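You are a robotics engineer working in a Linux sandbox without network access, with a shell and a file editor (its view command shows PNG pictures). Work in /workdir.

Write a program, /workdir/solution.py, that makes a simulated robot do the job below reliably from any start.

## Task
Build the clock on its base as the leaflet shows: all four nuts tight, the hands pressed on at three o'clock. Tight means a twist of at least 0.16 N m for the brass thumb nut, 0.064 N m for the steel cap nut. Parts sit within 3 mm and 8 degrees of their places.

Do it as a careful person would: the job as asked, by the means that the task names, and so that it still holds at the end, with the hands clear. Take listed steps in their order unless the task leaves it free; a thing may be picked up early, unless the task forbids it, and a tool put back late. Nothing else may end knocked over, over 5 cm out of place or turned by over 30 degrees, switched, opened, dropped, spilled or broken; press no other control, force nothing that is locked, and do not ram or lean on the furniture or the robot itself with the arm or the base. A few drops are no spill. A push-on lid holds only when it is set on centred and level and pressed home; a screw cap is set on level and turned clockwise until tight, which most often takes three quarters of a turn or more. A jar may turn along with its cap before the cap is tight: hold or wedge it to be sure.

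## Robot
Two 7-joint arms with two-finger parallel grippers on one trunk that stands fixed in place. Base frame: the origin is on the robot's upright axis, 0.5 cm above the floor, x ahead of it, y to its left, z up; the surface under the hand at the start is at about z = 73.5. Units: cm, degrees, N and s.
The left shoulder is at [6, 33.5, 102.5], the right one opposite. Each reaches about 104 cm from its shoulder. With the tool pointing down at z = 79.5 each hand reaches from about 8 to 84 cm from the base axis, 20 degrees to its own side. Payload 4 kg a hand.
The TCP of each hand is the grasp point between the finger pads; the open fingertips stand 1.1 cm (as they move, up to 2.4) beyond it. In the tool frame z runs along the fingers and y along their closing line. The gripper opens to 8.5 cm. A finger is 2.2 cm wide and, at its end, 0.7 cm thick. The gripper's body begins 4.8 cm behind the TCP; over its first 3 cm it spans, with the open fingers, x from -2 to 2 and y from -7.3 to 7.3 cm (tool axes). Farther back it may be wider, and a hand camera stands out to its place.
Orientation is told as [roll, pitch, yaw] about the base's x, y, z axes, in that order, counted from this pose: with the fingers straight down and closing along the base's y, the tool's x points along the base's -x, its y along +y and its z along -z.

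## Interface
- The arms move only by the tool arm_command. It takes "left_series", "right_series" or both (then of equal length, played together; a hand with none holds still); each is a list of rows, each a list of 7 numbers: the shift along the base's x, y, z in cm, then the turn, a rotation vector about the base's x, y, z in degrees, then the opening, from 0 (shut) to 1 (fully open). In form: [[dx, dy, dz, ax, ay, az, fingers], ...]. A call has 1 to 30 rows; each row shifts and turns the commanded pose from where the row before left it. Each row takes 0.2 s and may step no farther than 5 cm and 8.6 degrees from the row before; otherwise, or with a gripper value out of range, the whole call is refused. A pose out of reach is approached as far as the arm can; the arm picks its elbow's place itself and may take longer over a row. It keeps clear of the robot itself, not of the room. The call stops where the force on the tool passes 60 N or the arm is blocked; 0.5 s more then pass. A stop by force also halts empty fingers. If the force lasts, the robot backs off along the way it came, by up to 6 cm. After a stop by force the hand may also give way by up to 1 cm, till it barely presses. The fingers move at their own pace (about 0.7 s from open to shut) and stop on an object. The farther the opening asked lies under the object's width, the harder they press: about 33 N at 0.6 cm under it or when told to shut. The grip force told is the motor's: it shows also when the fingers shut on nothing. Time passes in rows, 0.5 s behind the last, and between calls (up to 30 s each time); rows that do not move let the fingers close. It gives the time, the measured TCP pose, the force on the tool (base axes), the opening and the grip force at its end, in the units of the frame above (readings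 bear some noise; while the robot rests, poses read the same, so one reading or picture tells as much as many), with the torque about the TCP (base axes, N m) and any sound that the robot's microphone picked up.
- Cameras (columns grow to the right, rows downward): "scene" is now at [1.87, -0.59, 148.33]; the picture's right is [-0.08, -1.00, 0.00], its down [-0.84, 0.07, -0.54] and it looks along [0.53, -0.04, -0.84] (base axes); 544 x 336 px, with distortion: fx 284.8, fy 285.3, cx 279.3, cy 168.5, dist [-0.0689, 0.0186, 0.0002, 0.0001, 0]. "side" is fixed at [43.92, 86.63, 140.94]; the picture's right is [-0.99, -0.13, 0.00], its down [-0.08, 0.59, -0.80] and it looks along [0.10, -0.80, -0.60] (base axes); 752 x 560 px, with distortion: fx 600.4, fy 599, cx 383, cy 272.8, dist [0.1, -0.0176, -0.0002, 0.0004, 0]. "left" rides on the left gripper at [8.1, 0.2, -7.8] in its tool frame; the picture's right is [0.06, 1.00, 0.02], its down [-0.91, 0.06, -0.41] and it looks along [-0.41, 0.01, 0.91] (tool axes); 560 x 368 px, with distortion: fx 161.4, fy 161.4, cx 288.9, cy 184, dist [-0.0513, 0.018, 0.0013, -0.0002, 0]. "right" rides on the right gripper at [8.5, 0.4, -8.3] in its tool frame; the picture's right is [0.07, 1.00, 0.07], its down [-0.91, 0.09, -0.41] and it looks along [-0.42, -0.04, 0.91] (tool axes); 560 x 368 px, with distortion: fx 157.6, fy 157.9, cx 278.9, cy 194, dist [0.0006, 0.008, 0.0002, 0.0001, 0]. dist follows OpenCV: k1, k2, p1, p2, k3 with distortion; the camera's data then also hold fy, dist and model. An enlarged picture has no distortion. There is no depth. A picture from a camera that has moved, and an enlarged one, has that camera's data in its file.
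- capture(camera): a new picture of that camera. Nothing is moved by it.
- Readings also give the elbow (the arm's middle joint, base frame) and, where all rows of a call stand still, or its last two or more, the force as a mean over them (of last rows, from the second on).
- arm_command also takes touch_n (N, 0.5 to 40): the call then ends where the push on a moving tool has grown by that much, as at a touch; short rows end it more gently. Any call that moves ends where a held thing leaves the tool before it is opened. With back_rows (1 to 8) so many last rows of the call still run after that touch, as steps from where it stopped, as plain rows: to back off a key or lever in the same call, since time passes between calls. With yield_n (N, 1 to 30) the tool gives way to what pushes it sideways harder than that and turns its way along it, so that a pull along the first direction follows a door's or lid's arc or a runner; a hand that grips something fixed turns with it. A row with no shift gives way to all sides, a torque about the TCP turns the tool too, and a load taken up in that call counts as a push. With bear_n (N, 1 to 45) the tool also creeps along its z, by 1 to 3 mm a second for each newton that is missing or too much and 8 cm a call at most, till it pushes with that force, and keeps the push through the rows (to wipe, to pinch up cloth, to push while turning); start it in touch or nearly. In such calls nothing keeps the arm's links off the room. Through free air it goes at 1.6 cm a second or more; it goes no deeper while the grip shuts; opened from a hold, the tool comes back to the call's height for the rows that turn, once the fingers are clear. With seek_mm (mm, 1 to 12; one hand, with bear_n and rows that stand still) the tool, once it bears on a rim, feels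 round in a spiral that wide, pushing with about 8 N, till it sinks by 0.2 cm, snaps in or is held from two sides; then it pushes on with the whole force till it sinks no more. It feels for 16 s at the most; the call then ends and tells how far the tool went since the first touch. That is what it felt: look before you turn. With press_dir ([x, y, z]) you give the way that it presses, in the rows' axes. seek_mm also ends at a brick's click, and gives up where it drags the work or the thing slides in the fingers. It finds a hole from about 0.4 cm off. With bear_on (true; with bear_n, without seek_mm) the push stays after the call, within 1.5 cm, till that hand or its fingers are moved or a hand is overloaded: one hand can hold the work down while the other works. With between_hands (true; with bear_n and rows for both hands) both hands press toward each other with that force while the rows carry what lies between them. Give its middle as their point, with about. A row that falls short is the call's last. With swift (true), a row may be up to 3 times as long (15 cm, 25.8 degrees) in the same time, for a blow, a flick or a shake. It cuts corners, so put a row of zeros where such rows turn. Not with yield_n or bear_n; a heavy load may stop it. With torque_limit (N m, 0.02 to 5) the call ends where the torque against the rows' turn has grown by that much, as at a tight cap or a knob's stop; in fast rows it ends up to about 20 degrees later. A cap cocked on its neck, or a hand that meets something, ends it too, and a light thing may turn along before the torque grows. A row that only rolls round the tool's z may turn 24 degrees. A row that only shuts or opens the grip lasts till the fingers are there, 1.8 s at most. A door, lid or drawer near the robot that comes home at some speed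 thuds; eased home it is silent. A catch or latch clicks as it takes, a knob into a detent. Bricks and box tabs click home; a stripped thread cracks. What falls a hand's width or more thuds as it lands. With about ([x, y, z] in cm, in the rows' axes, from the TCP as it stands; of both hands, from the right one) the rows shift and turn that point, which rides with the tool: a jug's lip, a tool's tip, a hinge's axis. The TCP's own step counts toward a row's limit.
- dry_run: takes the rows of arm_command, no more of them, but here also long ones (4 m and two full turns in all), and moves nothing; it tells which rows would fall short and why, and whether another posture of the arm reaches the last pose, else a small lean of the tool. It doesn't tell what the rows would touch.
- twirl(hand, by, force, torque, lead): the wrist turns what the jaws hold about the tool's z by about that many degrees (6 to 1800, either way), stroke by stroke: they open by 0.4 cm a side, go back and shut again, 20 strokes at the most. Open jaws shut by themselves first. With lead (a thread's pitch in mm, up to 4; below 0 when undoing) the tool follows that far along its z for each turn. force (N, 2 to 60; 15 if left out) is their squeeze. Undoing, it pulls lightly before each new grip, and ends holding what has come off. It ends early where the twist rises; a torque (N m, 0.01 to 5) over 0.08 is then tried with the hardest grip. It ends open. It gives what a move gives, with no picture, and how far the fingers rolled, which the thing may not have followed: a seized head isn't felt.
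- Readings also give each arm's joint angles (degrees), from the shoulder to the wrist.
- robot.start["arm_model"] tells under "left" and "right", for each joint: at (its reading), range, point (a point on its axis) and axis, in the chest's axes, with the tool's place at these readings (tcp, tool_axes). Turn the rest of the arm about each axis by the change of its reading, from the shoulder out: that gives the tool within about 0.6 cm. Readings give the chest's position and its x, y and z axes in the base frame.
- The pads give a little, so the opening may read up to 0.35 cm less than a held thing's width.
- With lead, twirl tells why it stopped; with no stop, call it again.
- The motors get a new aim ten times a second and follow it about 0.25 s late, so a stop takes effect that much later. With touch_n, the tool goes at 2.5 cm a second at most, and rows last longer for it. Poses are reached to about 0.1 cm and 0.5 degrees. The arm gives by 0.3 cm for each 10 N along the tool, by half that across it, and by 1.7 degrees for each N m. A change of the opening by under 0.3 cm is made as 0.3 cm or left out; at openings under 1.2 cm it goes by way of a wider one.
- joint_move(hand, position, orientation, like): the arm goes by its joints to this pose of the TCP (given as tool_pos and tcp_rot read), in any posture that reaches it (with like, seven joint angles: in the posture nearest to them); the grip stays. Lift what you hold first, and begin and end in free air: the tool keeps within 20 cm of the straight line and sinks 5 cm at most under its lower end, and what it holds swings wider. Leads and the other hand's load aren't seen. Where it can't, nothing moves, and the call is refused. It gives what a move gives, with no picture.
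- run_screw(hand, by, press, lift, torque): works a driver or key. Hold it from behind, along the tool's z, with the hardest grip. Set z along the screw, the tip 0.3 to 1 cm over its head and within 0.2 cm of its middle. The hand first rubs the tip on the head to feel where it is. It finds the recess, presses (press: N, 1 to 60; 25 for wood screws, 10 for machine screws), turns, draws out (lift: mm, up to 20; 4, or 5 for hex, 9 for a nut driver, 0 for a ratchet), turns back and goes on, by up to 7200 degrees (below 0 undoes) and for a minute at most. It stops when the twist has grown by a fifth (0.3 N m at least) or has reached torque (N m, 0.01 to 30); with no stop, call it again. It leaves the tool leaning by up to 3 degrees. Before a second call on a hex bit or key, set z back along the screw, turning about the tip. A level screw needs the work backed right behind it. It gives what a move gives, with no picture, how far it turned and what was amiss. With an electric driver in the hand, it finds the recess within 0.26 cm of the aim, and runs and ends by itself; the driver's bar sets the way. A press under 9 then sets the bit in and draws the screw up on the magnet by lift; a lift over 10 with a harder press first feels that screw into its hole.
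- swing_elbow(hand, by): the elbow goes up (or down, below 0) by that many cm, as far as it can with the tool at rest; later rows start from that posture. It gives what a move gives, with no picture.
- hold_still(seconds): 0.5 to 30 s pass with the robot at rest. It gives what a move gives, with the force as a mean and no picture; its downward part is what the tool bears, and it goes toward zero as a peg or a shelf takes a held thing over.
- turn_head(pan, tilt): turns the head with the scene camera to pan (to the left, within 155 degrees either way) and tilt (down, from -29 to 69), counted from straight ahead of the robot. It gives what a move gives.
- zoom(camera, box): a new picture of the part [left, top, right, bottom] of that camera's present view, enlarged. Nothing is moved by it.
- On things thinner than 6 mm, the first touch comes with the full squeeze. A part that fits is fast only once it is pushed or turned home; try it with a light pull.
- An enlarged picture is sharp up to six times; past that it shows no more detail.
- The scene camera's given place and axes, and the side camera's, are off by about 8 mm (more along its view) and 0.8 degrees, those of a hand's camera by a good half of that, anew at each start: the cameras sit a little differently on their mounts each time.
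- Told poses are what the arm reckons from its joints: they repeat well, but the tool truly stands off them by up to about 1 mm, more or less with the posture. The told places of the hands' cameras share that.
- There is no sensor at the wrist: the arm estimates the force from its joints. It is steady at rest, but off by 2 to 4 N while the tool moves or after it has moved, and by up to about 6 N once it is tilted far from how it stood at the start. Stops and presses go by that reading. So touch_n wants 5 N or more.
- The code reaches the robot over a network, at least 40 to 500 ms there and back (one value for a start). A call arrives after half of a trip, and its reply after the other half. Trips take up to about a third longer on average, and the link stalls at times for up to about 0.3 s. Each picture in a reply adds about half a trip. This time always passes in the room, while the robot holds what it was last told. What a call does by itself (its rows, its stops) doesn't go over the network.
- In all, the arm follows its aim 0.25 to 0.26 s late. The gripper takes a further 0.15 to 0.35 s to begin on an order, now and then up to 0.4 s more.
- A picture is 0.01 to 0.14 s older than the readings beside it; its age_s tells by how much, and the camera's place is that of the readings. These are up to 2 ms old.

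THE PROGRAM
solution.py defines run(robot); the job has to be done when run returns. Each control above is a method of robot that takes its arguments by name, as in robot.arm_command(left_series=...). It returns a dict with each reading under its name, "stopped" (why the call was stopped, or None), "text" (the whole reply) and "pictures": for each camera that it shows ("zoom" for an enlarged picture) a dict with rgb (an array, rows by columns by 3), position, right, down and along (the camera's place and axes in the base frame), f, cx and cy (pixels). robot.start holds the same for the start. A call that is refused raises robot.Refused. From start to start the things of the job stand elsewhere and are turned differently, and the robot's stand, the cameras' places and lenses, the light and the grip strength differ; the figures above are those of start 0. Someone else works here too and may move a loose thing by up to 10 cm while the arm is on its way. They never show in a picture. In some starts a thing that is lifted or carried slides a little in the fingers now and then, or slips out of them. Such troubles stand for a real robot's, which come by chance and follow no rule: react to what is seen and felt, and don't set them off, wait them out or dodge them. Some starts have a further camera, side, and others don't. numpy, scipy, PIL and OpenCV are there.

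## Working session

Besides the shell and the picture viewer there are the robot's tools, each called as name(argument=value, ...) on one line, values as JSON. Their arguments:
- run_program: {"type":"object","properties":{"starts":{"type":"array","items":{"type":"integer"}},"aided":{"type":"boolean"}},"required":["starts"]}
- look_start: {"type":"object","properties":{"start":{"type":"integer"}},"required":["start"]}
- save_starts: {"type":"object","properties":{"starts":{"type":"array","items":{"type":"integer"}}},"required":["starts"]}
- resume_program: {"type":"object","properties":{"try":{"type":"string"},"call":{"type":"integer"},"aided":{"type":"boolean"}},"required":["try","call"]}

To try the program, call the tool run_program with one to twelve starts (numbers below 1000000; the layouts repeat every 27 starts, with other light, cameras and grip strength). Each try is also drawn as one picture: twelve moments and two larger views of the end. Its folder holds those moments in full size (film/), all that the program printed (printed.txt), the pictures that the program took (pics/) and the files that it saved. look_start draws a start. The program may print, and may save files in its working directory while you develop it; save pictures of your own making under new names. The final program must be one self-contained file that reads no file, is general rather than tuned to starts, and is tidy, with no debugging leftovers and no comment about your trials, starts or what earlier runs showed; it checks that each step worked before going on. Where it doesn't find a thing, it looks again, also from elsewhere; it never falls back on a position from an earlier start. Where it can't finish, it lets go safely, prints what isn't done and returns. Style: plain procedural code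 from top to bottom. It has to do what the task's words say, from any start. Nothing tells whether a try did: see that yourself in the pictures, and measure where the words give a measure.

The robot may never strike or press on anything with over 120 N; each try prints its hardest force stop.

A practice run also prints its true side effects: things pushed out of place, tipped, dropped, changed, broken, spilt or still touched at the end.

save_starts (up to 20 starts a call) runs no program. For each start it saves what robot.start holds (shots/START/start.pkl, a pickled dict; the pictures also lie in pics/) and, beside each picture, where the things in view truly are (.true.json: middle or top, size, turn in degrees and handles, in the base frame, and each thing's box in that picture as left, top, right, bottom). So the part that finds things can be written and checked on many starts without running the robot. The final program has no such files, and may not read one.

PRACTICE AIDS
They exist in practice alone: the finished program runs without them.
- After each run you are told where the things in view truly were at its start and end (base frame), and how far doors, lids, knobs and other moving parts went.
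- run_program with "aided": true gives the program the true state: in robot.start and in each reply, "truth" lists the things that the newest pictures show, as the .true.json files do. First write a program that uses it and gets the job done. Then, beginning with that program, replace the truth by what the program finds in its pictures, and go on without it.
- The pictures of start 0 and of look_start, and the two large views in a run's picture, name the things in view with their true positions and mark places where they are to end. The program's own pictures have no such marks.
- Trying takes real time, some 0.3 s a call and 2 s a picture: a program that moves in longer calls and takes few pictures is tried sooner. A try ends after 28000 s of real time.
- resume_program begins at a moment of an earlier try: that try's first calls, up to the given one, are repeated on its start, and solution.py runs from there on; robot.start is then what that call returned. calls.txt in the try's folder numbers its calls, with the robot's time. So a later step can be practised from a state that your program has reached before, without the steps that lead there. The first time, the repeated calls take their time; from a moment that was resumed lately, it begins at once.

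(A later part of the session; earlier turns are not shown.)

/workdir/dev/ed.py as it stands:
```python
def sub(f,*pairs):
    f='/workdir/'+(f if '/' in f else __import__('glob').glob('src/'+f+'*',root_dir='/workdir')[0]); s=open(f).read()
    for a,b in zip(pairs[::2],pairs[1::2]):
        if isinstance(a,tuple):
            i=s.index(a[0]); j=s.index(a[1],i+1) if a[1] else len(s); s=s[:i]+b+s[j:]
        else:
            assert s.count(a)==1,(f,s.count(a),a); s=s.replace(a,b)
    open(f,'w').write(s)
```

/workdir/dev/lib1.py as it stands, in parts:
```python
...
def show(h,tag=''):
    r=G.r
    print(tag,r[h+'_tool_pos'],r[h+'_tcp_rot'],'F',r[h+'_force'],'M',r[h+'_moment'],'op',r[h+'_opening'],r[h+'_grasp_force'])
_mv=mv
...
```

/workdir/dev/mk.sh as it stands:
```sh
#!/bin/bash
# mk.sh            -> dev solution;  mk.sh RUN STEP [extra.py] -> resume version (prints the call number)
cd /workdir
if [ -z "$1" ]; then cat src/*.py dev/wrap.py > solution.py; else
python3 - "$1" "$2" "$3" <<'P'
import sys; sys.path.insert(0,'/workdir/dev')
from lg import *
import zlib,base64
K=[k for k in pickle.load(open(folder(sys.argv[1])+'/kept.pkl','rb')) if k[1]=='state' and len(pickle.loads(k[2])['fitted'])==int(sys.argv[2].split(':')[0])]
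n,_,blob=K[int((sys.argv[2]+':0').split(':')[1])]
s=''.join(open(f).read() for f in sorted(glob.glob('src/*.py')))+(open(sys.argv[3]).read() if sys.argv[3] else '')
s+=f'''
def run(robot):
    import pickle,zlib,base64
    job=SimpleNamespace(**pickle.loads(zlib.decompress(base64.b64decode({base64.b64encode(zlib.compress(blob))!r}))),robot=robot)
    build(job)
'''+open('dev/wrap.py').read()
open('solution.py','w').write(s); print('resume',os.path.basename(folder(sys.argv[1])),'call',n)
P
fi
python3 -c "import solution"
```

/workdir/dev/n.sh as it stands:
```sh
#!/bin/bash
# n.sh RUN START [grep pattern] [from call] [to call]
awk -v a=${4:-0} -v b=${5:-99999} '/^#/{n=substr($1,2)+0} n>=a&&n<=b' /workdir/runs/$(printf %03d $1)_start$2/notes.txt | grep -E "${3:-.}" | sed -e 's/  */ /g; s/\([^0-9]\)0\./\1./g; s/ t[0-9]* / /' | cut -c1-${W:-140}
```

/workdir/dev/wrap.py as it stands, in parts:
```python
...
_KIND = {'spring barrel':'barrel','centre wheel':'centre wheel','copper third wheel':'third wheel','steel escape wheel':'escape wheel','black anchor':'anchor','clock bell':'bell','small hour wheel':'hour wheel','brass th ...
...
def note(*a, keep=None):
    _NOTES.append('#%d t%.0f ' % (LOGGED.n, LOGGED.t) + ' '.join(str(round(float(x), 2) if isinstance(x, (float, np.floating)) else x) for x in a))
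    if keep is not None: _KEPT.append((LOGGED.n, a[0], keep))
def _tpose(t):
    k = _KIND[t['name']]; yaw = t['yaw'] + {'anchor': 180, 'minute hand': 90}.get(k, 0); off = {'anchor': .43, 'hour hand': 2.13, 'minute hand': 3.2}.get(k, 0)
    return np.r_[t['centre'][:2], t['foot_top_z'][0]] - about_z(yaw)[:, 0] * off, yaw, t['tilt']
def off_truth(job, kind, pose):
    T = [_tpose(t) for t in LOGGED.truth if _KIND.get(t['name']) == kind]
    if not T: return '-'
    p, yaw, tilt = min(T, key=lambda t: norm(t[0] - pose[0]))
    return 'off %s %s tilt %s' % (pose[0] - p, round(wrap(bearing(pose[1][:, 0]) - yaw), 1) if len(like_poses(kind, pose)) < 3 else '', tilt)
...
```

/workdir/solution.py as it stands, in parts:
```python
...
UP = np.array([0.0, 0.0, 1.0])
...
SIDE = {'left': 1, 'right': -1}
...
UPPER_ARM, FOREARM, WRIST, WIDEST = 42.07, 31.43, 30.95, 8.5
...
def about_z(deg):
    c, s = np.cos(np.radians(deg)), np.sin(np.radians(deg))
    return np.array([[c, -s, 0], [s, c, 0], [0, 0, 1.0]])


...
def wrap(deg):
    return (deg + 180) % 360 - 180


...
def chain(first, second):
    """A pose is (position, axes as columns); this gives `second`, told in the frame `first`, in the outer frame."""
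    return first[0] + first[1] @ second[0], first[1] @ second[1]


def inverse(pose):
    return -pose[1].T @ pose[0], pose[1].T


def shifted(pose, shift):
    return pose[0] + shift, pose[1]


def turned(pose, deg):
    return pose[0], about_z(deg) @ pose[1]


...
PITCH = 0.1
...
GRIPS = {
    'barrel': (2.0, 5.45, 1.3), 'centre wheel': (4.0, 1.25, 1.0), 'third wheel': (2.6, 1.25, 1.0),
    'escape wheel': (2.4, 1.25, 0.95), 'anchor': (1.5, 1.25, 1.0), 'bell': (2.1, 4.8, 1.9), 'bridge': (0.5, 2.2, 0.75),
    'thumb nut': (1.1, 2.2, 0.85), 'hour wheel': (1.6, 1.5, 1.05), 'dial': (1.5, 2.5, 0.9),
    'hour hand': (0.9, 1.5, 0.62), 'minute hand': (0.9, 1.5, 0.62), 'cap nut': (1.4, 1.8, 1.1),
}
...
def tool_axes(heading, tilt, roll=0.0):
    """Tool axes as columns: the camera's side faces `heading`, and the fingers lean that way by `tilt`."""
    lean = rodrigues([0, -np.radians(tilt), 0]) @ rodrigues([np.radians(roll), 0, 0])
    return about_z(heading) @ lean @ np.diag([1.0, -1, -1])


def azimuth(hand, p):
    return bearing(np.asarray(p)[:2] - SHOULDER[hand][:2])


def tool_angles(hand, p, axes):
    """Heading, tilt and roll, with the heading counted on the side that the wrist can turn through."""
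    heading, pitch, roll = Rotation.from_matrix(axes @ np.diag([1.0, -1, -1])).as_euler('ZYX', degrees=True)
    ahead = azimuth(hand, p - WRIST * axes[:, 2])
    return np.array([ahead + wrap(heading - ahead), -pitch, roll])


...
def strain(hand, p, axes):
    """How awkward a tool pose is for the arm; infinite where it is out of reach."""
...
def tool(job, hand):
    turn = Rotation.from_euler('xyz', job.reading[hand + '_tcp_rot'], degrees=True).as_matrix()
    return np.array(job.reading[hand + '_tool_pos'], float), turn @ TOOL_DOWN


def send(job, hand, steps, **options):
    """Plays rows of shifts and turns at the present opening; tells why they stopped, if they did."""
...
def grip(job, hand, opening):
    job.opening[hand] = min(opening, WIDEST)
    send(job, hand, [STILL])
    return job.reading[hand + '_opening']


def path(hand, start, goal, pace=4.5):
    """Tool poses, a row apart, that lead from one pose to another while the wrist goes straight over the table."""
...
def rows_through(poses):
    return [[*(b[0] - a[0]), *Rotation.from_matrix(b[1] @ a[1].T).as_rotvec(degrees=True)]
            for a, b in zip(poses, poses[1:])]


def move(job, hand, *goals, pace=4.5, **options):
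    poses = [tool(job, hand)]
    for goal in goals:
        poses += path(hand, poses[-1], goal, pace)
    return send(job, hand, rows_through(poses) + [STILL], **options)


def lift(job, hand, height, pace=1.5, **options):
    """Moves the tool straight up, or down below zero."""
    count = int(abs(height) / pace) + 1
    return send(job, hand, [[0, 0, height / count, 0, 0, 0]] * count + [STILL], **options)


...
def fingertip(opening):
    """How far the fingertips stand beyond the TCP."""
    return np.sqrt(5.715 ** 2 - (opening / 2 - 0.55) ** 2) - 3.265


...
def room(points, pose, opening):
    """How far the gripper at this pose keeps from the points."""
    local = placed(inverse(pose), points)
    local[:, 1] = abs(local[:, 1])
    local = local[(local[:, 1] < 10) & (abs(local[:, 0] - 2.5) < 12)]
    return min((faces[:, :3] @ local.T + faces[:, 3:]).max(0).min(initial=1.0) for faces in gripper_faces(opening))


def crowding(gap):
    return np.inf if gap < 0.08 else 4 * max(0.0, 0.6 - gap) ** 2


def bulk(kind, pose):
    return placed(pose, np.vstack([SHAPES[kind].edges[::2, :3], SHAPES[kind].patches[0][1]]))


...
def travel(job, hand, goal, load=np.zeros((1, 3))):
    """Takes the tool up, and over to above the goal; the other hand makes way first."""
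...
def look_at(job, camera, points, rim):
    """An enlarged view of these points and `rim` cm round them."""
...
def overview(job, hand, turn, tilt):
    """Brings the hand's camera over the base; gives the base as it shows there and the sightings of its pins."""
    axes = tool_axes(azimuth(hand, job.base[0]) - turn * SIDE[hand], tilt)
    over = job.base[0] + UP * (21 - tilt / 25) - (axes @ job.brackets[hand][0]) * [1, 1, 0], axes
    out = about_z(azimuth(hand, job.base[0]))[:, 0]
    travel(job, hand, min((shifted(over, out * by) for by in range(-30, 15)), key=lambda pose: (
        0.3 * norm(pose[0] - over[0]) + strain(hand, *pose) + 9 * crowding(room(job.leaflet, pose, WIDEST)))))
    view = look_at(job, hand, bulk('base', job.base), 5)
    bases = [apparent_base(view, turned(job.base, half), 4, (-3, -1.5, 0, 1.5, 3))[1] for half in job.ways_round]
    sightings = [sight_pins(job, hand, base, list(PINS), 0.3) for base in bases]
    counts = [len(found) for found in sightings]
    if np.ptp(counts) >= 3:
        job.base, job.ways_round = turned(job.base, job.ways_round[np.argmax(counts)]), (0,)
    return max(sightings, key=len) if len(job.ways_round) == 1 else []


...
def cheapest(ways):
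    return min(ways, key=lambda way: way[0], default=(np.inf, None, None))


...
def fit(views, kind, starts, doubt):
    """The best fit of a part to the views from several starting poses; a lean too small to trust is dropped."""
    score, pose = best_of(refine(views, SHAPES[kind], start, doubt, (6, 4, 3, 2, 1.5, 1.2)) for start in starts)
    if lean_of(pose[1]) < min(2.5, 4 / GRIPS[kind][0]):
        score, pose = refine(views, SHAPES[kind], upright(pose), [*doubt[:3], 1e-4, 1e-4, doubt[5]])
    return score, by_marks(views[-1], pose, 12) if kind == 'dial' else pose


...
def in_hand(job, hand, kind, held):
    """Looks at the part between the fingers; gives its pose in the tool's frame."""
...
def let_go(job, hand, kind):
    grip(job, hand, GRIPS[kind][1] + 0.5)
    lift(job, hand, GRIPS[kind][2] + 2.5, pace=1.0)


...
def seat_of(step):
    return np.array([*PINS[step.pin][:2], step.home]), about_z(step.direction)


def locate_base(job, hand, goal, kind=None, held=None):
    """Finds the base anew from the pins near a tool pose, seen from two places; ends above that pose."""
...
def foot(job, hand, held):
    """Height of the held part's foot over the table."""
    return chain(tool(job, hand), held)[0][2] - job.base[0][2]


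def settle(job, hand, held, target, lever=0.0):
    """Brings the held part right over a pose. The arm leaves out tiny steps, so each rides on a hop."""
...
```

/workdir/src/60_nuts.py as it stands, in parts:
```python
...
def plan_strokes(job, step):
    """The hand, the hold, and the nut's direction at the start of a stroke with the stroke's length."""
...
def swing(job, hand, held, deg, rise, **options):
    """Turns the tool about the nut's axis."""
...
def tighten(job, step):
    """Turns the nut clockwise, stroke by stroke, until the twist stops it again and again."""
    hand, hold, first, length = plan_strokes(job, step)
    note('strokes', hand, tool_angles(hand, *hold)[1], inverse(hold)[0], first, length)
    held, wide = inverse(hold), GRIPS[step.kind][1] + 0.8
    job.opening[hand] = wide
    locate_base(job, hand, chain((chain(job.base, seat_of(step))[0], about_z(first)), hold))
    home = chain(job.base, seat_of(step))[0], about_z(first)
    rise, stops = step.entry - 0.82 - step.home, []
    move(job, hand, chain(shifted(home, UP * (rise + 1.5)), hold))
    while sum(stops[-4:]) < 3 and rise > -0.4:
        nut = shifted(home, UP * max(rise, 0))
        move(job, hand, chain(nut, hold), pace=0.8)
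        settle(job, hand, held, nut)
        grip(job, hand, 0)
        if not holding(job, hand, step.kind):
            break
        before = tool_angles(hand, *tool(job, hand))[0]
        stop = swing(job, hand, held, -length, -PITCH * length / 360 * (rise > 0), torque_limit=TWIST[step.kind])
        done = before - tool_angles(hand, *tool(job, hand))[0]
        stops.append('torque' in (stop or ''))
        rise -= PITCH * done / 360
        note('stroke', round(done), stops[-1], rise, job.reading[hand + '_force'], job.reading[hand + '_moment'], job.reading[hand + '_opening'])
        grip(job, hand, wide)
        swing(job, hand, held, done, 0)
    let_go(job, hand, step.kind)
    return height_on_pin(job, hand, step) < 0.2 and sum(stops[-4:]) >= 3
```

View /workdir/runs/014_start59/film.png

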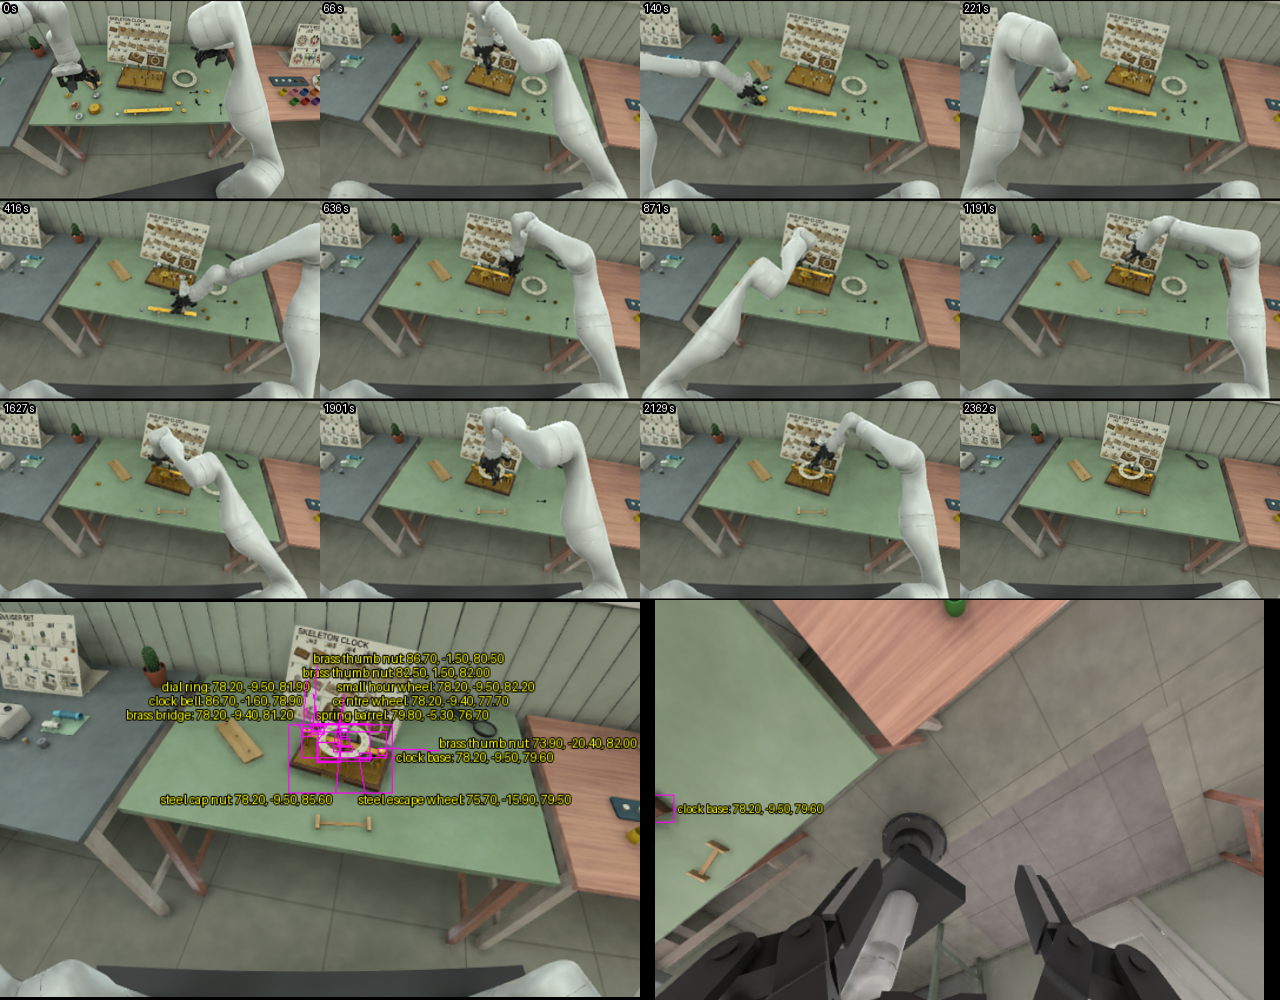

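```bash
cd /workdir && python3 - <<'E'
import sys; sys.path.insert(0,'/workdir/dev')
from ed import sub
sub('30',('''    axes = tool_axes(azimuth(hand, job.base[0]) - turn''','''    view = look_at(job, hand, bulk('base\''''),'''    ahead, stations = azimuth(hand, job.base[0]), []
    for lean, out in product(range(tilt, -1, -5), range(-30, 16, 2)):
        axes = tool_axes(ahead - turn * SIDE[hand], lean)
        pose = job.base[0] + about_z(ahead) @ [out, 0, 21 - lean / 25] - axes @ job.brackets[hand][0] * [1, 1, 0], axes
        cost = strain(hand, *pose) + 9 * crowding(room(job.leaflet, pose, WIDEST))
        stations.append((cost + 0.3 * abs(out) + 0.1 * (tilt - lean), pose))
    travel(job, hand, cheapest(stations)[1])
''')
sub('50',('''    score, seen = fit([view], kind, [shifted(pose, ahead''',"    note('in hand'"),'''    doubt = [0.1, 0.1, 1e-3, 0.02, 0.02, 0.05]
    score, seen = fit([view], kind, [shifted(pose, ahead * by) for by in np.arange(-0.6, 0.7, 0.15)], doubt)
    if kind in POINTERS:
        score, seen = fit([view], kind, [turned(seen, turn) for turn in np.arange(-30, 31, 1.5)], doubt)
''',
('def press_home','def height_on_pin'),'''def press_home(job, hand, step):
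    """Presses a clock hand down by its hub, with the fingertips astride the arbor, until it snaps on."""
    axes = tool(job, hand)[1]
    hub = shifted(chain(job.base, seat_of(step)), UP * (GRIPS[step.kind][0] + 0.45))
    held = np.array([-min(1.1, tool_angles(hand, *tool(job, hand))[1] / 8), 0, fingertip(0.85)]), axes.T @ hub[1]
    move(job, hand, chain(hub, inverse(held)), pace=1.0)
    settle(job, hand, held, hub)
    grip(job, hand, 0.85)
    job.heard = ''
    for force in (12, 22, 32, 40, 40):
        if 'snap' not in job.heard:
            lift(job, hand, -0.6 - 0.04 * force, pace=0.15, touch_n=force)
            note('press', force, foot(job, hand, held) - step.home - 0.9, job.heard, job.reading[hand + '_opening'])
    lift(job, hand, 0.4)
    let_go(job, hand, step.kind)
    return 'snap' in job.heard


''',
'''[0.05, 0.05, 0.2, 0.01, 0.01, 0.05])
''','''[0.05, 0.05, 0.2, 0.01, 0.01, 0.05])
    if kind in POINTERS:
        score, pose = fit(views, kind, [turned(pose, turn) for turn in np.arange(-30, 31, 1.5)], [0.05, 0.05, 0.2, 0.01, 0.01, 0.05])
''')
sub('07',"PITCH = 0.1\n","PITCH = 0.1\nPOINTERS = ('anchor', 'hour hand', 'minute hand')\n")
sub('90','''    if step.kind.endswith('hand'):
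        press_home(job, way.hand, step, held)
    let_go(job, way.hand, step.kind)
''','''    if step.kind in POINTERS:
        in_hand(job, way.hand, step.kind, held)
    let_go(job, way.hand, step.kind)
    if step.kind.endswith('hand'):
        look_at(job, way.hand, bulk(step.kind, target), 1)
        note('resting', off_truth(job, step.kind, chain(job.base, seat_of(step))))
        press_home(job, way.hand, step)
''')
open('dev/x1.py','w').write('''
STEPS=[STEPS[i] for i in (6,10,12,13,14,7)]
def nut_truth(job,hand,step):
    p=chain(job.base,seat_of(step))[0]; look_at(job,hand,p[None],3)
    T=[_tpose(t) for t in LOGGED.truth if _KIND.get(t['name'])==step.kind]
    t=min(T,key=lambda t:norm(t[0]-p)) if T else (p*np.nan,np.nan); return round(t[0][2]-p[2],2),t[1]
def wrench(job,hand,held):
    F,M=np.array(job.reading[hand+'_force']),np.array(job.reading[hand+'_moment']); t=tool(job,hand)
    return np.r_[F,(M+np.cross(t[0]-chain(t,held)[0],F)/100)[2]]
def tighten(job, step):
    hand, hold, first, length = plan_strokes(job, step)
    note('strokes', step.kind, hand, tool_angles(hand, *hold)[1], length)
    held, wide = inverse(hold), GRIPS[step.kind][1] + 0.8
    job.opening[hand] = wide
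    locate_base(job, hand, chain((chain(job.base, seat_of(step))[0], about_z(first)), hold))
    home = chain(job.base, seat_of(step))[0], about_z(first)
    rise = .62; still=0
    move(job, hand, chain(shifted(home, UP * (rise + 1.5)), hold)); z,yaw=nut_truth(job,hand,step)
    def start():
        nut = shifted(home, UP * max(rise, 0)); move(job, hand, chain(nut, hold), pace=0.8); settle(job, hand, held, nut)
    for n in range(40):
        start(); grip(job, hand, 0); g=job.reading[hand+'_grasp_force']
        before = tool_angles(hand, *tool(job, hand))[0]
        stop = swing(job, hand, held, -length, -PITCH * length / 360 * (rise > 0), torque_limit=.2)
        done = before - tool_angles(hand, *tool(job, hand))[0]
        w=wrench(job,hand,held); grip(job, hand, wide); w=w-wrench(job,hand,held)
        z2,y2=nut_truth(job,hand,step); slip=wrap(done+y2-yaw); yaw=y2; rise=z2
        note('stroke', round(done), (stop or '')[-75:-55], 'z',z2,'slip',round(slip),w,g)
        swing(job, hand, held, done, 0)
        if z2<.15 and (slip>12 or stop and done<20): break
    for deg,rows in ((3,3),(6,3),(6,1),(12,3),(12,3),(20,3),(40,5),(6,3)):
        start(); grip(job,hand,0); nut=chain(tool(job,hand),held)
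        stop=send(job,hand,rows_through([chain(turned(nut,-deg*p),inverse(held)) if 0 else chain(turned(nut,-deg*p),chain(inverse(nut),tool(job,hand))) for p in np.linspace(0,1,rows+1)]))
        w=wrench(job,hand,held); op=job.reading[hand+'_opening']; job.reading=job.robot.hold_still(seconds=.5); w1=wrench(job,hand,held); grip(job, hand, wide); w0=wrench(job,hand,held)
        note('wind',deg,rows,(stop or '')[-75:-55],w-w0,(w1-w0)[3],op,nut_truth(job,hand,step))
    if abs(held[0][0])<.01:
        for tq in (.07,.1,.2,.3):
            start(); job.reading=job.robot.twirl(hand=hand,by=120,force=15,torque=tq,lead=1)
            note('twirl',tq,[l for l in job.reading['text'].split('\\n') if not l.startswith(('left','right','time','chest','head'))],nut_truth(job,hand,step))
    let_go(job, hand, step.kind)
''')
E
grep -n "poses = \[chain(shifted(turned" src/60_nuts.py; cat src/*.py dev/x1.py dev/wrap.py > solution.py; python3 -c "import solution"
```

```text
28:    poses = [chain(shifted(turned(nut, deg * part), UP * rise * part), held) for part in np.linspace(0, 1, count + 1)]
```

```bash
cd /workdir && python3 - <<'E'
import sys; sys.path.insert(0,'/workdir/dev')
from ed import sub
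sub('60','''    nut = chain(now, held)
    poses = [chain(shifted(turned(nut, deg * part), UP * rise * part), held)''','''    nut, hold = chain(now, held), inverse(held)
    poses = [chain(shifted(turned(nut, deg * part), UP * rise * part), hold)''')
E
cat src/*.py dev/x1.py dev/wrap.py > solution.py; python3 -c "import solution"
```

```text
(no output)
```

run_program(starts=[27,55,59,62], aided=true)

```text
start 27: the program ran to its end; ended at 670 s after 444 calls; force stops 0; side effects: ck long is still touched; picture: runs/015_start27/film.png
truly, at the start (base frame, cm): clock base middle [52.3, -4.9, 79.6], turned 92.0 degrees; spring barrel middle [47.5, 21.1, 74.3], turned -146.0 degrees; centre wheel middle [62.6, 44.2, 75.3], turned 162.0 degrees; copper third wheel middle [74.1, 34.2, 74.6], turned 156.0 degrees; steel escape wheel middle [40.1, 20.3, 74.5], turned 160.0 degrees; black anchor middle [35.0, 13.1, 74.0], turned 121.0 degrees; brass bridge middle [37.7, -13.6, 74.7], turned 102.0 degrees; clock bell middle [44.5, 42.0, 74.3], turned -99.0 degrees; small hour wheel middle [28.2, -22.8, 74.1], turned -80.0 degrees; dial ring middle [61.9, -35.7, 74.0], turned -105.0 degrees; brass thumb nut middle [44.5, -23.4, 73.8], turned -113.0 degrees; brass thumb nut middle [51.8, -28.8, 73.8], turned -22.0 degrees; brass thumb nut middle [43.0, -38.5, 73.8], turned -46.0 degrees; short hour hand middle [66.0, -51.1, 73.7], turned -35.0 degrees; long minute hand middle [33.9, -40.2, 73.7], turned 64.0 degrees; steel cap nut middle [42.8, 29.6, 74.0], turned 51.0 degrees
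truly, at the end (base frame, cm): clock base middle [52.3, -4.9, 79.6], turned 92.0 degrees; spring barrel middle [47.5, 21.1, 74.3], turned -146.0 degrees; centre wheel middle [62.6, 44.2, 75.3], turned 162.0 degrees; copper third wheel middle [74.1, 34.2, 74.6], turned 156.0 degrees; steel escape wheel middle [40.1, 20.3, 74.5], turned 160.0 degrees; black anchor middle [35.0, 13.1, 74.0], turned 121.0 degrees; brass bridge middle [52.2, -4.8, 81.1], turned 92.0 degrees; clock bell middle [44.5, 42.0, 74.3], turned -99.0 degrees; small hour wheel middle [52.3, -4.9, 82.2], turned -137.0 degrees; dial ring middle [61.9, -35.7, 74.0], turned -105.0 degrees; brass thumb nut middle [44.5, -23.4, 73.8], turned -113.0 degrees; brass thumb nut middle [51.8, -28.8, 73.8], turned -22.0 degrees; brass thumb nut middle [43.0, -38.5, 73.8], turned -46.0 degrees; short hour hand middle [52.2, -2.8, 83.5], turned 92.0 degrees; steel cap nut middle [42.8, 29.6, 74.0], turned 51.0 degrees; green day pot middle [26.0, -91.6, 75.1], turned -98.0 degrees

start 55: the program ran to its end; ended at 1493 s after 884 calls; force stops 0; side effects: none; picture: runs/015_start55/film.png
truly, at the start (base frame, cm): clock base middle [67.3, 13.9, 79.3], turned -73.0 degrees; spring barrel middle [46.7, 35.1, 74.0], turned -20.0 degrees; centre wheel middle [62.4, 53.8, 76.0], turned -122.0 degrees; copper third wheel middle [45.1, 13.5, 74.3], turned 112.0 degrees; steel escape wheel middle [54.5, 51.0, 74.2], turned 1.0 degrees; black anchor middle [84.6, 20.7, 73.8], turned 101.0 degrees; brass bridge middle [52.0, 9.2, 74.5], turned -73.0 degrees; clock bell middle [57.8, -21.6, 74.1], turned 19.0 degrees; small hour wheel middle [46.3, 2.0, 73.8], turned 26.0 degrees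; dial ring middle [75.9, -18.3, 73.8], turned -68.0 degrees; brass thumb nut middle [75.6, 50.6, 73.6], turned -56.0 degrees; brass thumb nut middle [51.0, -20.5, 73.6], turned -109.0 degrees; brass thumb nut middle [62.2, -28.9, 73.6], turned -129.0 degrees; short hour hand middle [55.9, -28.3, 73.5], turned 113.0 degrees; long minute hand middle [89.6, -27.6, 73.5], turned -114.0 degrees; steel cap nut middle [45.6, 42.8, 73.7], turned -105.0 degrees
truly, at the end (base frame, cm): clock base middle [67.3, 13.9, 79.3], turned -73.0 degrees; spring barrel middle [46.7, 35.1, 74.0], turned -20.0 degrees; centre wheel middle [62.4, 53.8, 76.0], turned -122.0 degrees; copper third wheel middle [45.1, 13.5, 74.3], turned 112.0 degrees; steel escape wheel middle [54.5, 51.0, 74.2], turned 1.0 degrees; black anchor middle [84.6, 20.7, 73.8], turned 101.0 degrees; brass bridge middle [67.3, 13.9, 80.9], turned -73.0 degrees; clock bell middle [57.8, -21.6, 74.1], turned 19.0 degrees; small hour wheel middle [67.4, 13.9, 81.9], turned 4.0 degrees; dial ring middle [75.9, -18.3, 73.8], turned -68.0 degrees; brass thumb nut middle [75.6, 50.6, 73.6], turned -56.0 degrees; brass thumb nut middle [70.8, 2.6, 81.7], turned -105.0 degrees; brass thumb nut middle [62.2, -28.9, 73.6], turned -129.0 degrees; short hour hand middle [67.6, 11.8, 83.2], turned -83.0 degrees; long minute hand middle [70.4, 15.0, 84.1], turned -71.0 degrees; steel cap nut middle [67.3, 13.9, 85.3], turned 172.0 degrees

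start 59: the program ran to its end; ended at 1404 s after 809 calls; force stops 0; side effects: none; picture: runs/015_start59/film.png
truly, at the start (base frame, cm): clock base middle [78.2, -9.7, 79.6], turned -112.0 degrees; spring barrel middle [61.7, 20.0, 74.3], turned -16.0 degrees; centre wheel middle [87.8, 18.7, 75.3], turned 13.0 degrees; copper third wheel middle [66.3, 31.5, 74.6], turned 170.0 degrees; steel escape wheel middle [58.1, 28.5, 74.5], turned -75.0 degrees; black anchor middle [54.0, -37.7, 74.1], turned 95.0 degrees; brass bridge middle [53.7, -8.9, 74.8], turned 81.0 degrees; clock bell middle [71.3, 19.1, 74.4], turned 69.0 degrees; small hour wheel middle [75.1, 36.6, 74.1], turned 176.0 degrees; dial ring middle [73.4, -36.2, 74.1], turned -85.0 degrees; brass thumb nut middle [55.2, -26.7, 73.9], turned -35.0 degrees; brass thumb nut middle [49.8, -28.1, 73.9], turned 106.0 degrees; brass thumb nut middle [60.5, -46.6, 73.9], turned -30.0 degrees; short hour hand middle [61.6, -38.2, 73.8], turned 84.0 degrees; long minute hand middle [46.1, -49.0, 73.8], turned 67.0 degrees; steel cap nut middle [55.1, 7.9, 74.0], turned -86.0 degrees
truly, at the end (base frame, cm): clock base middle [78.2, -9.7, 79.6], turned -112.0 degrees; spring barrel middle [61.7, 20.0, 74.3], turned -16.0 degrees; centre wheel middle [87.8, 18.7, 75.3], turned 13.0 degrees; copper third wheel middle [66.3, 31.5, 74.6], turned 170.0 degrees; steel escape wheel middle [58.1, 28.5, 74.5], turned -75.0 degrees; black anchor middle [54.0, -37.7, 74.1], turned 95.0 degrees; brass bridge middle [78.3, -9.6, 81.2], turned 68.0 degrees; clock bell middle [71.3, 19.1, 74.4], turned 69.0 degrees; small hour wheel middle [78.2, -9.7, 82.2], turned 114.0 degrees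; dial ring middle [73.4, -36.2, 74.1], turned -85.0 degrees; brass thumb nut middle [55.2, -26.7, 73.9], turned -35.0 degrees; brass thumb nut middle [73.8, -20.6, 82.0], turned 61.0 degrees; brass thumb nut middle [60.5, -46.6, 73.9], turned -30.0 degrees; short hour hand middle [77.8, -11.8, 83.5], turned -101.0 degrees; long minute hand middle [81.1, -11.0, 84.4], turned -114.0 degrees; steel cap nut middle [78.2, -9.7, 85.6], turned -107.0 degrees

start 62: the program did not end by itself; ended at 50 s after 48 calls; force stops 0; side effects: none; picture: runs/015_start62/film.png
truly, at the start (base frame, cm): clock base middle [66.2, -2.3, 80.0], turned -68.0 degrees; spring barrel middle [47.3, -35.4, 74.7], turned 17.0 degrees; centre wheel middle [51.3, 36.5, 75.7], turned -140.0 degrees; copper third wheel middle [77.3, 40.0, 75.0], turned 69.0 degrees; steel escape wheel middle [67.6, 43.1, 74.9], turned 31.0 degrees; black anchor middle [56.8, -30.6, 74.5], turned 42.0 degrees; brass bridge middle [46.5, -0.9, 75.2], turned 98.0 degrees; clock bell middle [55.3, 20.2, 74.8], turned 167.0 degrees; small hour wheel middle [45.3, 26.1, 74.5], turned -178.0 degrees; dial ring middle [85.4, -25.9, 74.5], turned 11.0 degrees; brass thumb nut middle [52.0, -21.6, 74.3], turned -70.0 degrees; brass thumb nut middle [62.4, -22.9, 74.3], turned -78.0 degrees; brass thumb nut middle [60.6, 36.8, 74.3], turned 84.0 degrees; short hour hand middle [53.6, -47.1, 74.2], turned 98.0 degrees; long minute hand middle [70.0, -48.5, 74.2], turned 47.0 degrees; steel cap nut middle [78.3, 11.7, 74.4], turned 101.0 degrees
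truly, at the end (base frame, cm): clock base middle [66.2, -2.3, 80.0], turned -68.0 degrees; spring barrel middle [47.3, -35.4, 74.7], turned 17.0 degrees; centre wheel middle [51.3, 36.5, 75.7], turned -140.0 degrees; copper third wheel middle [77.3, 40.0, 75.0], turned 69.0 degrees; steel escape wheel middle [67.6, 43.1, 74.9], turned 31.0 degrees; black anchor middle [56.8, -30.6, 74.5], turned 42.0 degrees; brass bridge middle [46.5, -0.9, 75.2], turned 98.0 degrees; clock bell middle [55.3, 20.2, 74.8], turned 167.0 degrees; small hour wheel middle [45.3, 26.1, 74.5], turned -178.0 degrees; dial ring middle [85.4, -25.9, 74.5], turned 11.0 degrees; brass thumb nut middle [52.0, -21.6, 74.3], turned -70.0 degrees; brass thumb nut middle [62.4, -22.9, 74.3], turned -78.0 degrees; brass thumb nut middle [60.6, 36.8, 74.3], turned 84.0 degrees; short hour hand middle [53.6, -47.1, 74.2], turned 98.0 degrees; long minute hand middle [70.0, -48.5, 74.2], turned 47.0 degrees; steel cap nut middle [78.3, 11.7, 74.4], turned 101.0 degrees
```

```bash
cd /workdir && ls && ls runs | tail -20 && wc -l src/*.py && cat dev/x1.py && cat dev/mk.sh && cat dev/wrap.py
```

```text
dev
mont.py
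pics
runs
shots
solution.py
src
start0
012_start33
012_start34
012_start35
012_start36
012_start37
012_start38
012_start39
013_start56
013_start59
013_start64
014_start54
014_start55
014_start56
014_start58
014_start59
014_start62
015_start27
015_start55
015_start59
015_start62
   22 src/00_head.py
   78 src/05_geometry.py
  117 src/07_kit.py
  109 src/10_motion.py
   92 src/15_room.py
  274 src/20_vision.py
  108 src/30_base.py
   87 src/40_survey.py
   81 src/45_planning.py
  207 src/50_handling.py
   60 src/60_nuts.py
  104 src/90_run.py
 1339 total

STEPS=[STEPS[i] for i in (6,10,12,13,14,7)]
def nut_truth(job,hand,step):
    p=chain(job.base,seat_of(step))[0]; look_at(job,hand,p[None],3)
    T=[_tpose(t) for t in LOGGED.truth if _KIND.get(t['name'])==step.kind]
    t=min(T,key=lambda t:norm(t[0]-p)) if T else (p*np.nan,np.nan); return round(t[0][2]-p[2],2),t[1]
def wrench(job,hand,held):
    F,M=np.array(job.reading[hand+'_force']),np.array(job.reading[hand+'_moment']); t=tool(job,hand)
    return np.r_[F,(M+np.cross(t[0]-chain(t,held)[0],F)/100)[2]]
def tighten(job, step):
    hand, hold, first, length = plan_strokes(job, step)
    note('strokes', step.kind, hand, tool_angles(hand, *hold)[1], length)
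    held, wide = inverse(hold), GRIPS[step.kind][1] + 0.8
    job.opening[hand] = wide
    locate_base(job, hand, chain((chain(job.base, seat_of(step))[0], about_z(first)), hold))
    home = chain(job.base, seat_of(step))[0], about_z(first)
    rise = .62; still=0
    move(job, hand, chain(shifted(home, UP * (rise + 1.5)), hold)); z,yaw=nut_truth(job,hand,step)
    def start():
        nut = shifted(home, UP * max(rise, 0)); move(job, hand, chain(nut, hold), pace=0.8); settle(job, hand, held, nut)
    for n in range(40):
        start(); grip(job, hand, 0); g=job.reading[hand+'_grasp_force']
        before = tool_angles(hand, *tool(job, hand))[0]
        stop = swing(job, hand, held, -length, -PITCH * length / 360 * (rise > 0), torque_limit=.2)
        done = before - tool_angles(hand, *tool(job, hand))[0]
        w=wrench(job,hand,held); grip(job, hand, wide); w=w-wrench(job,hand,held)
        z2,y2=nut_truth(job,hand,step); slip=wrap(done+y2-yaw); yaw=y2; rise=z2
        note('stroke', round(done), (stop or '')[-75:-55], 'z',z2,'slip',round(slip),w,g)
        swing(job, hand, held, done, 0)
        if z2<.15 and (slip>12 or stop and done<20): break
    for deg,rows in ((3,3),(6,3),(6,1),(12,3),(12,3),(20,3),(40,5),(6,3)):
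        start(); grip(job,hand,0); nut=chain(tool(job,hand),held)
        stop=send(job,hand,rows_through([chain(turned(nut,-deg*p),inverse(held)) if 0 else chain(turned(nut,-deg*p),chain(inverse(nut),tool(job,hand))) for p in np.linspace(0,1,rows+1)]))
        w=wrench(job,hand,held); op=job.reading[hand+'_opening']; job.reading=job.robot.hold_still(seconds=.5); w1=wrench(job,hand,held); grip(job, hand, wide); w0=wrench(job,hand,held)
        note('wind',deg,rows,(stop or '')[-75:-55],w-w0,(w1-w0)[3],op,nut_truth(job,hand,step))
    if abs(held[0][0])<.01:
        for tq in (.07,.1,.2,.3):
            start(); job.reading=job.robot.twirl(hand=hand,by=120,force=15,torque=tq,lead=1)
            note('twirl',tq,[l for l in job.reading['text'].split('\n') if not l.startswith(('left','right','time','chest','head'))],nut_truth(job,hand,step))
    let_go(job, hand, step.kind)
#!/bin/bash
# mk.sh            -> dev solution;  mk.sh RUN STEP [extra.py] -> resume version (prints the call number)
cd /workdir
if [ -z "$1" ]; then cat src/*.py dev/wrap.py > solution.py; else
python3 - "$1" "$2" "$3" <<'P'
import sys; sys.path.insert(0,'/workdir/dev')
from lg import *
import zlib,base64
K=[k for k in pickle.load(open(folder(sys.argv[1])+'/kept.pkl','rb')) if k[1]=='state' and len(pickle.loads(k[2])['fitted'])==int(sys.argv[2].split(':')[0])]
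n,_,blob=K[int((sys.argv[2]+':0').split(':')[1])]
s=''.join(open(f).read() for f in sorted(glob.glob('src/*.py')))+(open(sys.argv[3]).read() if sys.argv[3] else '')
s+=f'''
def run(robot):
    import pickle,zlib,base64
    job=SimpleNamespace(**pickle.loads(zlib.decompress(base64.b64decode({base64.b64encode(zlib.compress(blob))!r}))),robot=robot)
    build(job)
'''+open('dev/wrap.py').read()
open('solution.py','w').write(s); print('resume',os.path.basename(folder(sys.argv[1])),'call',n)
P
fi
python3 -c "import solution"


# ======== dev wrapper
import pickle as _pk, traceback as _tb, time as _tm
np.set_printoptions(precision=2, suppress=True, linewidth=200)
_KIND = {'spring barrel':'barrel','centre wheel':'centre wheel','copper third wheel':'third wheel','steel escape wheel':'escape wheel','black anchor':'anchor','clock bell':'bell','small hour wheel':'hour wheel','brass thumb nut':'thumb nut','short hour hand':'hour hand','long minute hand':'minute hand','steel cap nut':'cap nut','brass bridge':'bridge','dial ring':'dial','clock base':'base'}
_NOTES = []; _KEPT = []
def note(*a, keep=None):
    _NOTES.append('#%d t%.0f ' % (LOGGED.n, LOGGED.t) + ' '.join(str(round(float(x), 2) if isinstance(x, (float, np.floating)) else x) for x in a))
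    if keep is not None: _KEPT.append((LOGGED.n, a[0], keep))
def _tpose(t):
    k = _KIND[t['name']]; yaw = t['yaw'] + {'anchor': 180, 'minute hand': 90}.get(k, 0); off = {'anchor': .43, 'hour hand': 2.13, 'minute hand': 3.2}.get(k, 0)
    return np.r_[t['centre'][:2], t['foot_top_z'][0]] - about_z(yaw)[:, 0] * off, yaw, t['tilt']
def off_truth(job, kind, pose):
    T = [_tpose(t) for t in LOGGED.truth if _KIND.get(t['name']) == kind]
    if not T: return '-'
    p, yaw, tilt = min(T, key=lambda t: norm(t[0] - pose[0]))
    return 'off %s %s tilt %s' % (pose[0] - p, round(wrap(bearing(pose[1][:, 0]) - yaw), 1) if len(like_poses(kind, pose)) < 3 else '', tilt)
def snapshot(job):
    d = {k: v for k, v in vars(job).items() if k not in ('robot', 'reading', 'lenses')}
    d['reading'] = {k: v for k, v in job.reading.items() if k not in ('pictures', 'truth')}
    d['lenses'] = {c: SimpleNamespace(**{k: x for k, x in vars(v).items() if k not in ('rgb', 'clear', 'gx', 'gy', 'layers')}) for c, v in job.lenses.items()}
    return _pk.dumps(d)
class _Logged:
    def __init__(s, robot):
        s.r = robot; s.start = robot.start; s.Refused = robot.Refused; s.log = []; s.n = 0; s.t = 0; s.truth = []; s.add('start', {}, robot.start)
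    def add(s, name, k, r):
        d = dict(r); d['pictures'] = {c: {a: b for a, b in p.items() if a != 'rgb'} for c, p in r.get('pictures', {}).items()}
        s.log.append((name, k, d)); s.t = r.get('time', s.t)
        if d['pictures']: s.truth = r.get('truth') or []
    def __getattr__(s, name):
        def f(**k):
            try: r = getattr(s.r, name)(**k)
            except s.Refused as e:
                note('REFUSED', name, e); raise
            s.n += 1; s.add(name, k, r)
            if name not in ('capture', 'zoom'):
                ex = [l[:100] for l in r['text'].split('\n') if not l.startswith(('left_', 'right_', 'time', 'chest', 'head')) and 'joints allow' not in l and 'as was asked' not in l and 'amount asked' not in l]
                if ex: note('  >>', ex)
            return r
        return f
_run = run
def run(robot):
    global LOGGED
    LOGGED = w = _Logged(robot); t = _tm.time(); c = _tm.process_time()
    try: _run(w)
    except Exception: note(_tb.format_exc())
    note('calls', w.n, 'real', round(_tm.time() - t), 'cpu', round(_tm.process_time() - c))
    _pk.dump(w.log, open('log.pkl', 'wb')); _pk.dump(_KEPT, open('kept.pkl', 'wb')); open('notes.txt', 'w').write('\n'.join(_NOTES) + '\n')
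```

```bash
cd /workdir && for s in 27 55 59 62; do echo "=== $s"; ls runs/015_start$s; tail -5 runs/015_start$s/printed.txt | cut -c1-300; tail -3 runs/015_start$s/calls.txt | cut -c1-300; done
```

```text
=== 27
calls.txt
film
film.png
kept.pkl
log.pkl
notes.txt
pics
printed.txt
solution.py
442 668.0 s zoom
443 668.7 s zoom
444 669.4 s zoom
=== 55
calls.txt
film
film.png
kept.pkl
log.pkl
notes.txt
pics
printed.txt
solution.py
882 1485.6 s arm_command
883 1487.6 s arm_command
884 1493.4 s arm_command
=== 59
calls.txt
film
film.png
kept.pkl
log.pkl
notes.txt
pics
printed.txt
solution.py
807 1396.6 s arm_command
808 1398.7 s arm_command
809 1403.9 s arm_command
=== 62
calls.txt
film
film.png
pics
printed.txt
solution.py
46 49.4 s zoom
47 49.7 s zoom
48 50.1 s zoom
```

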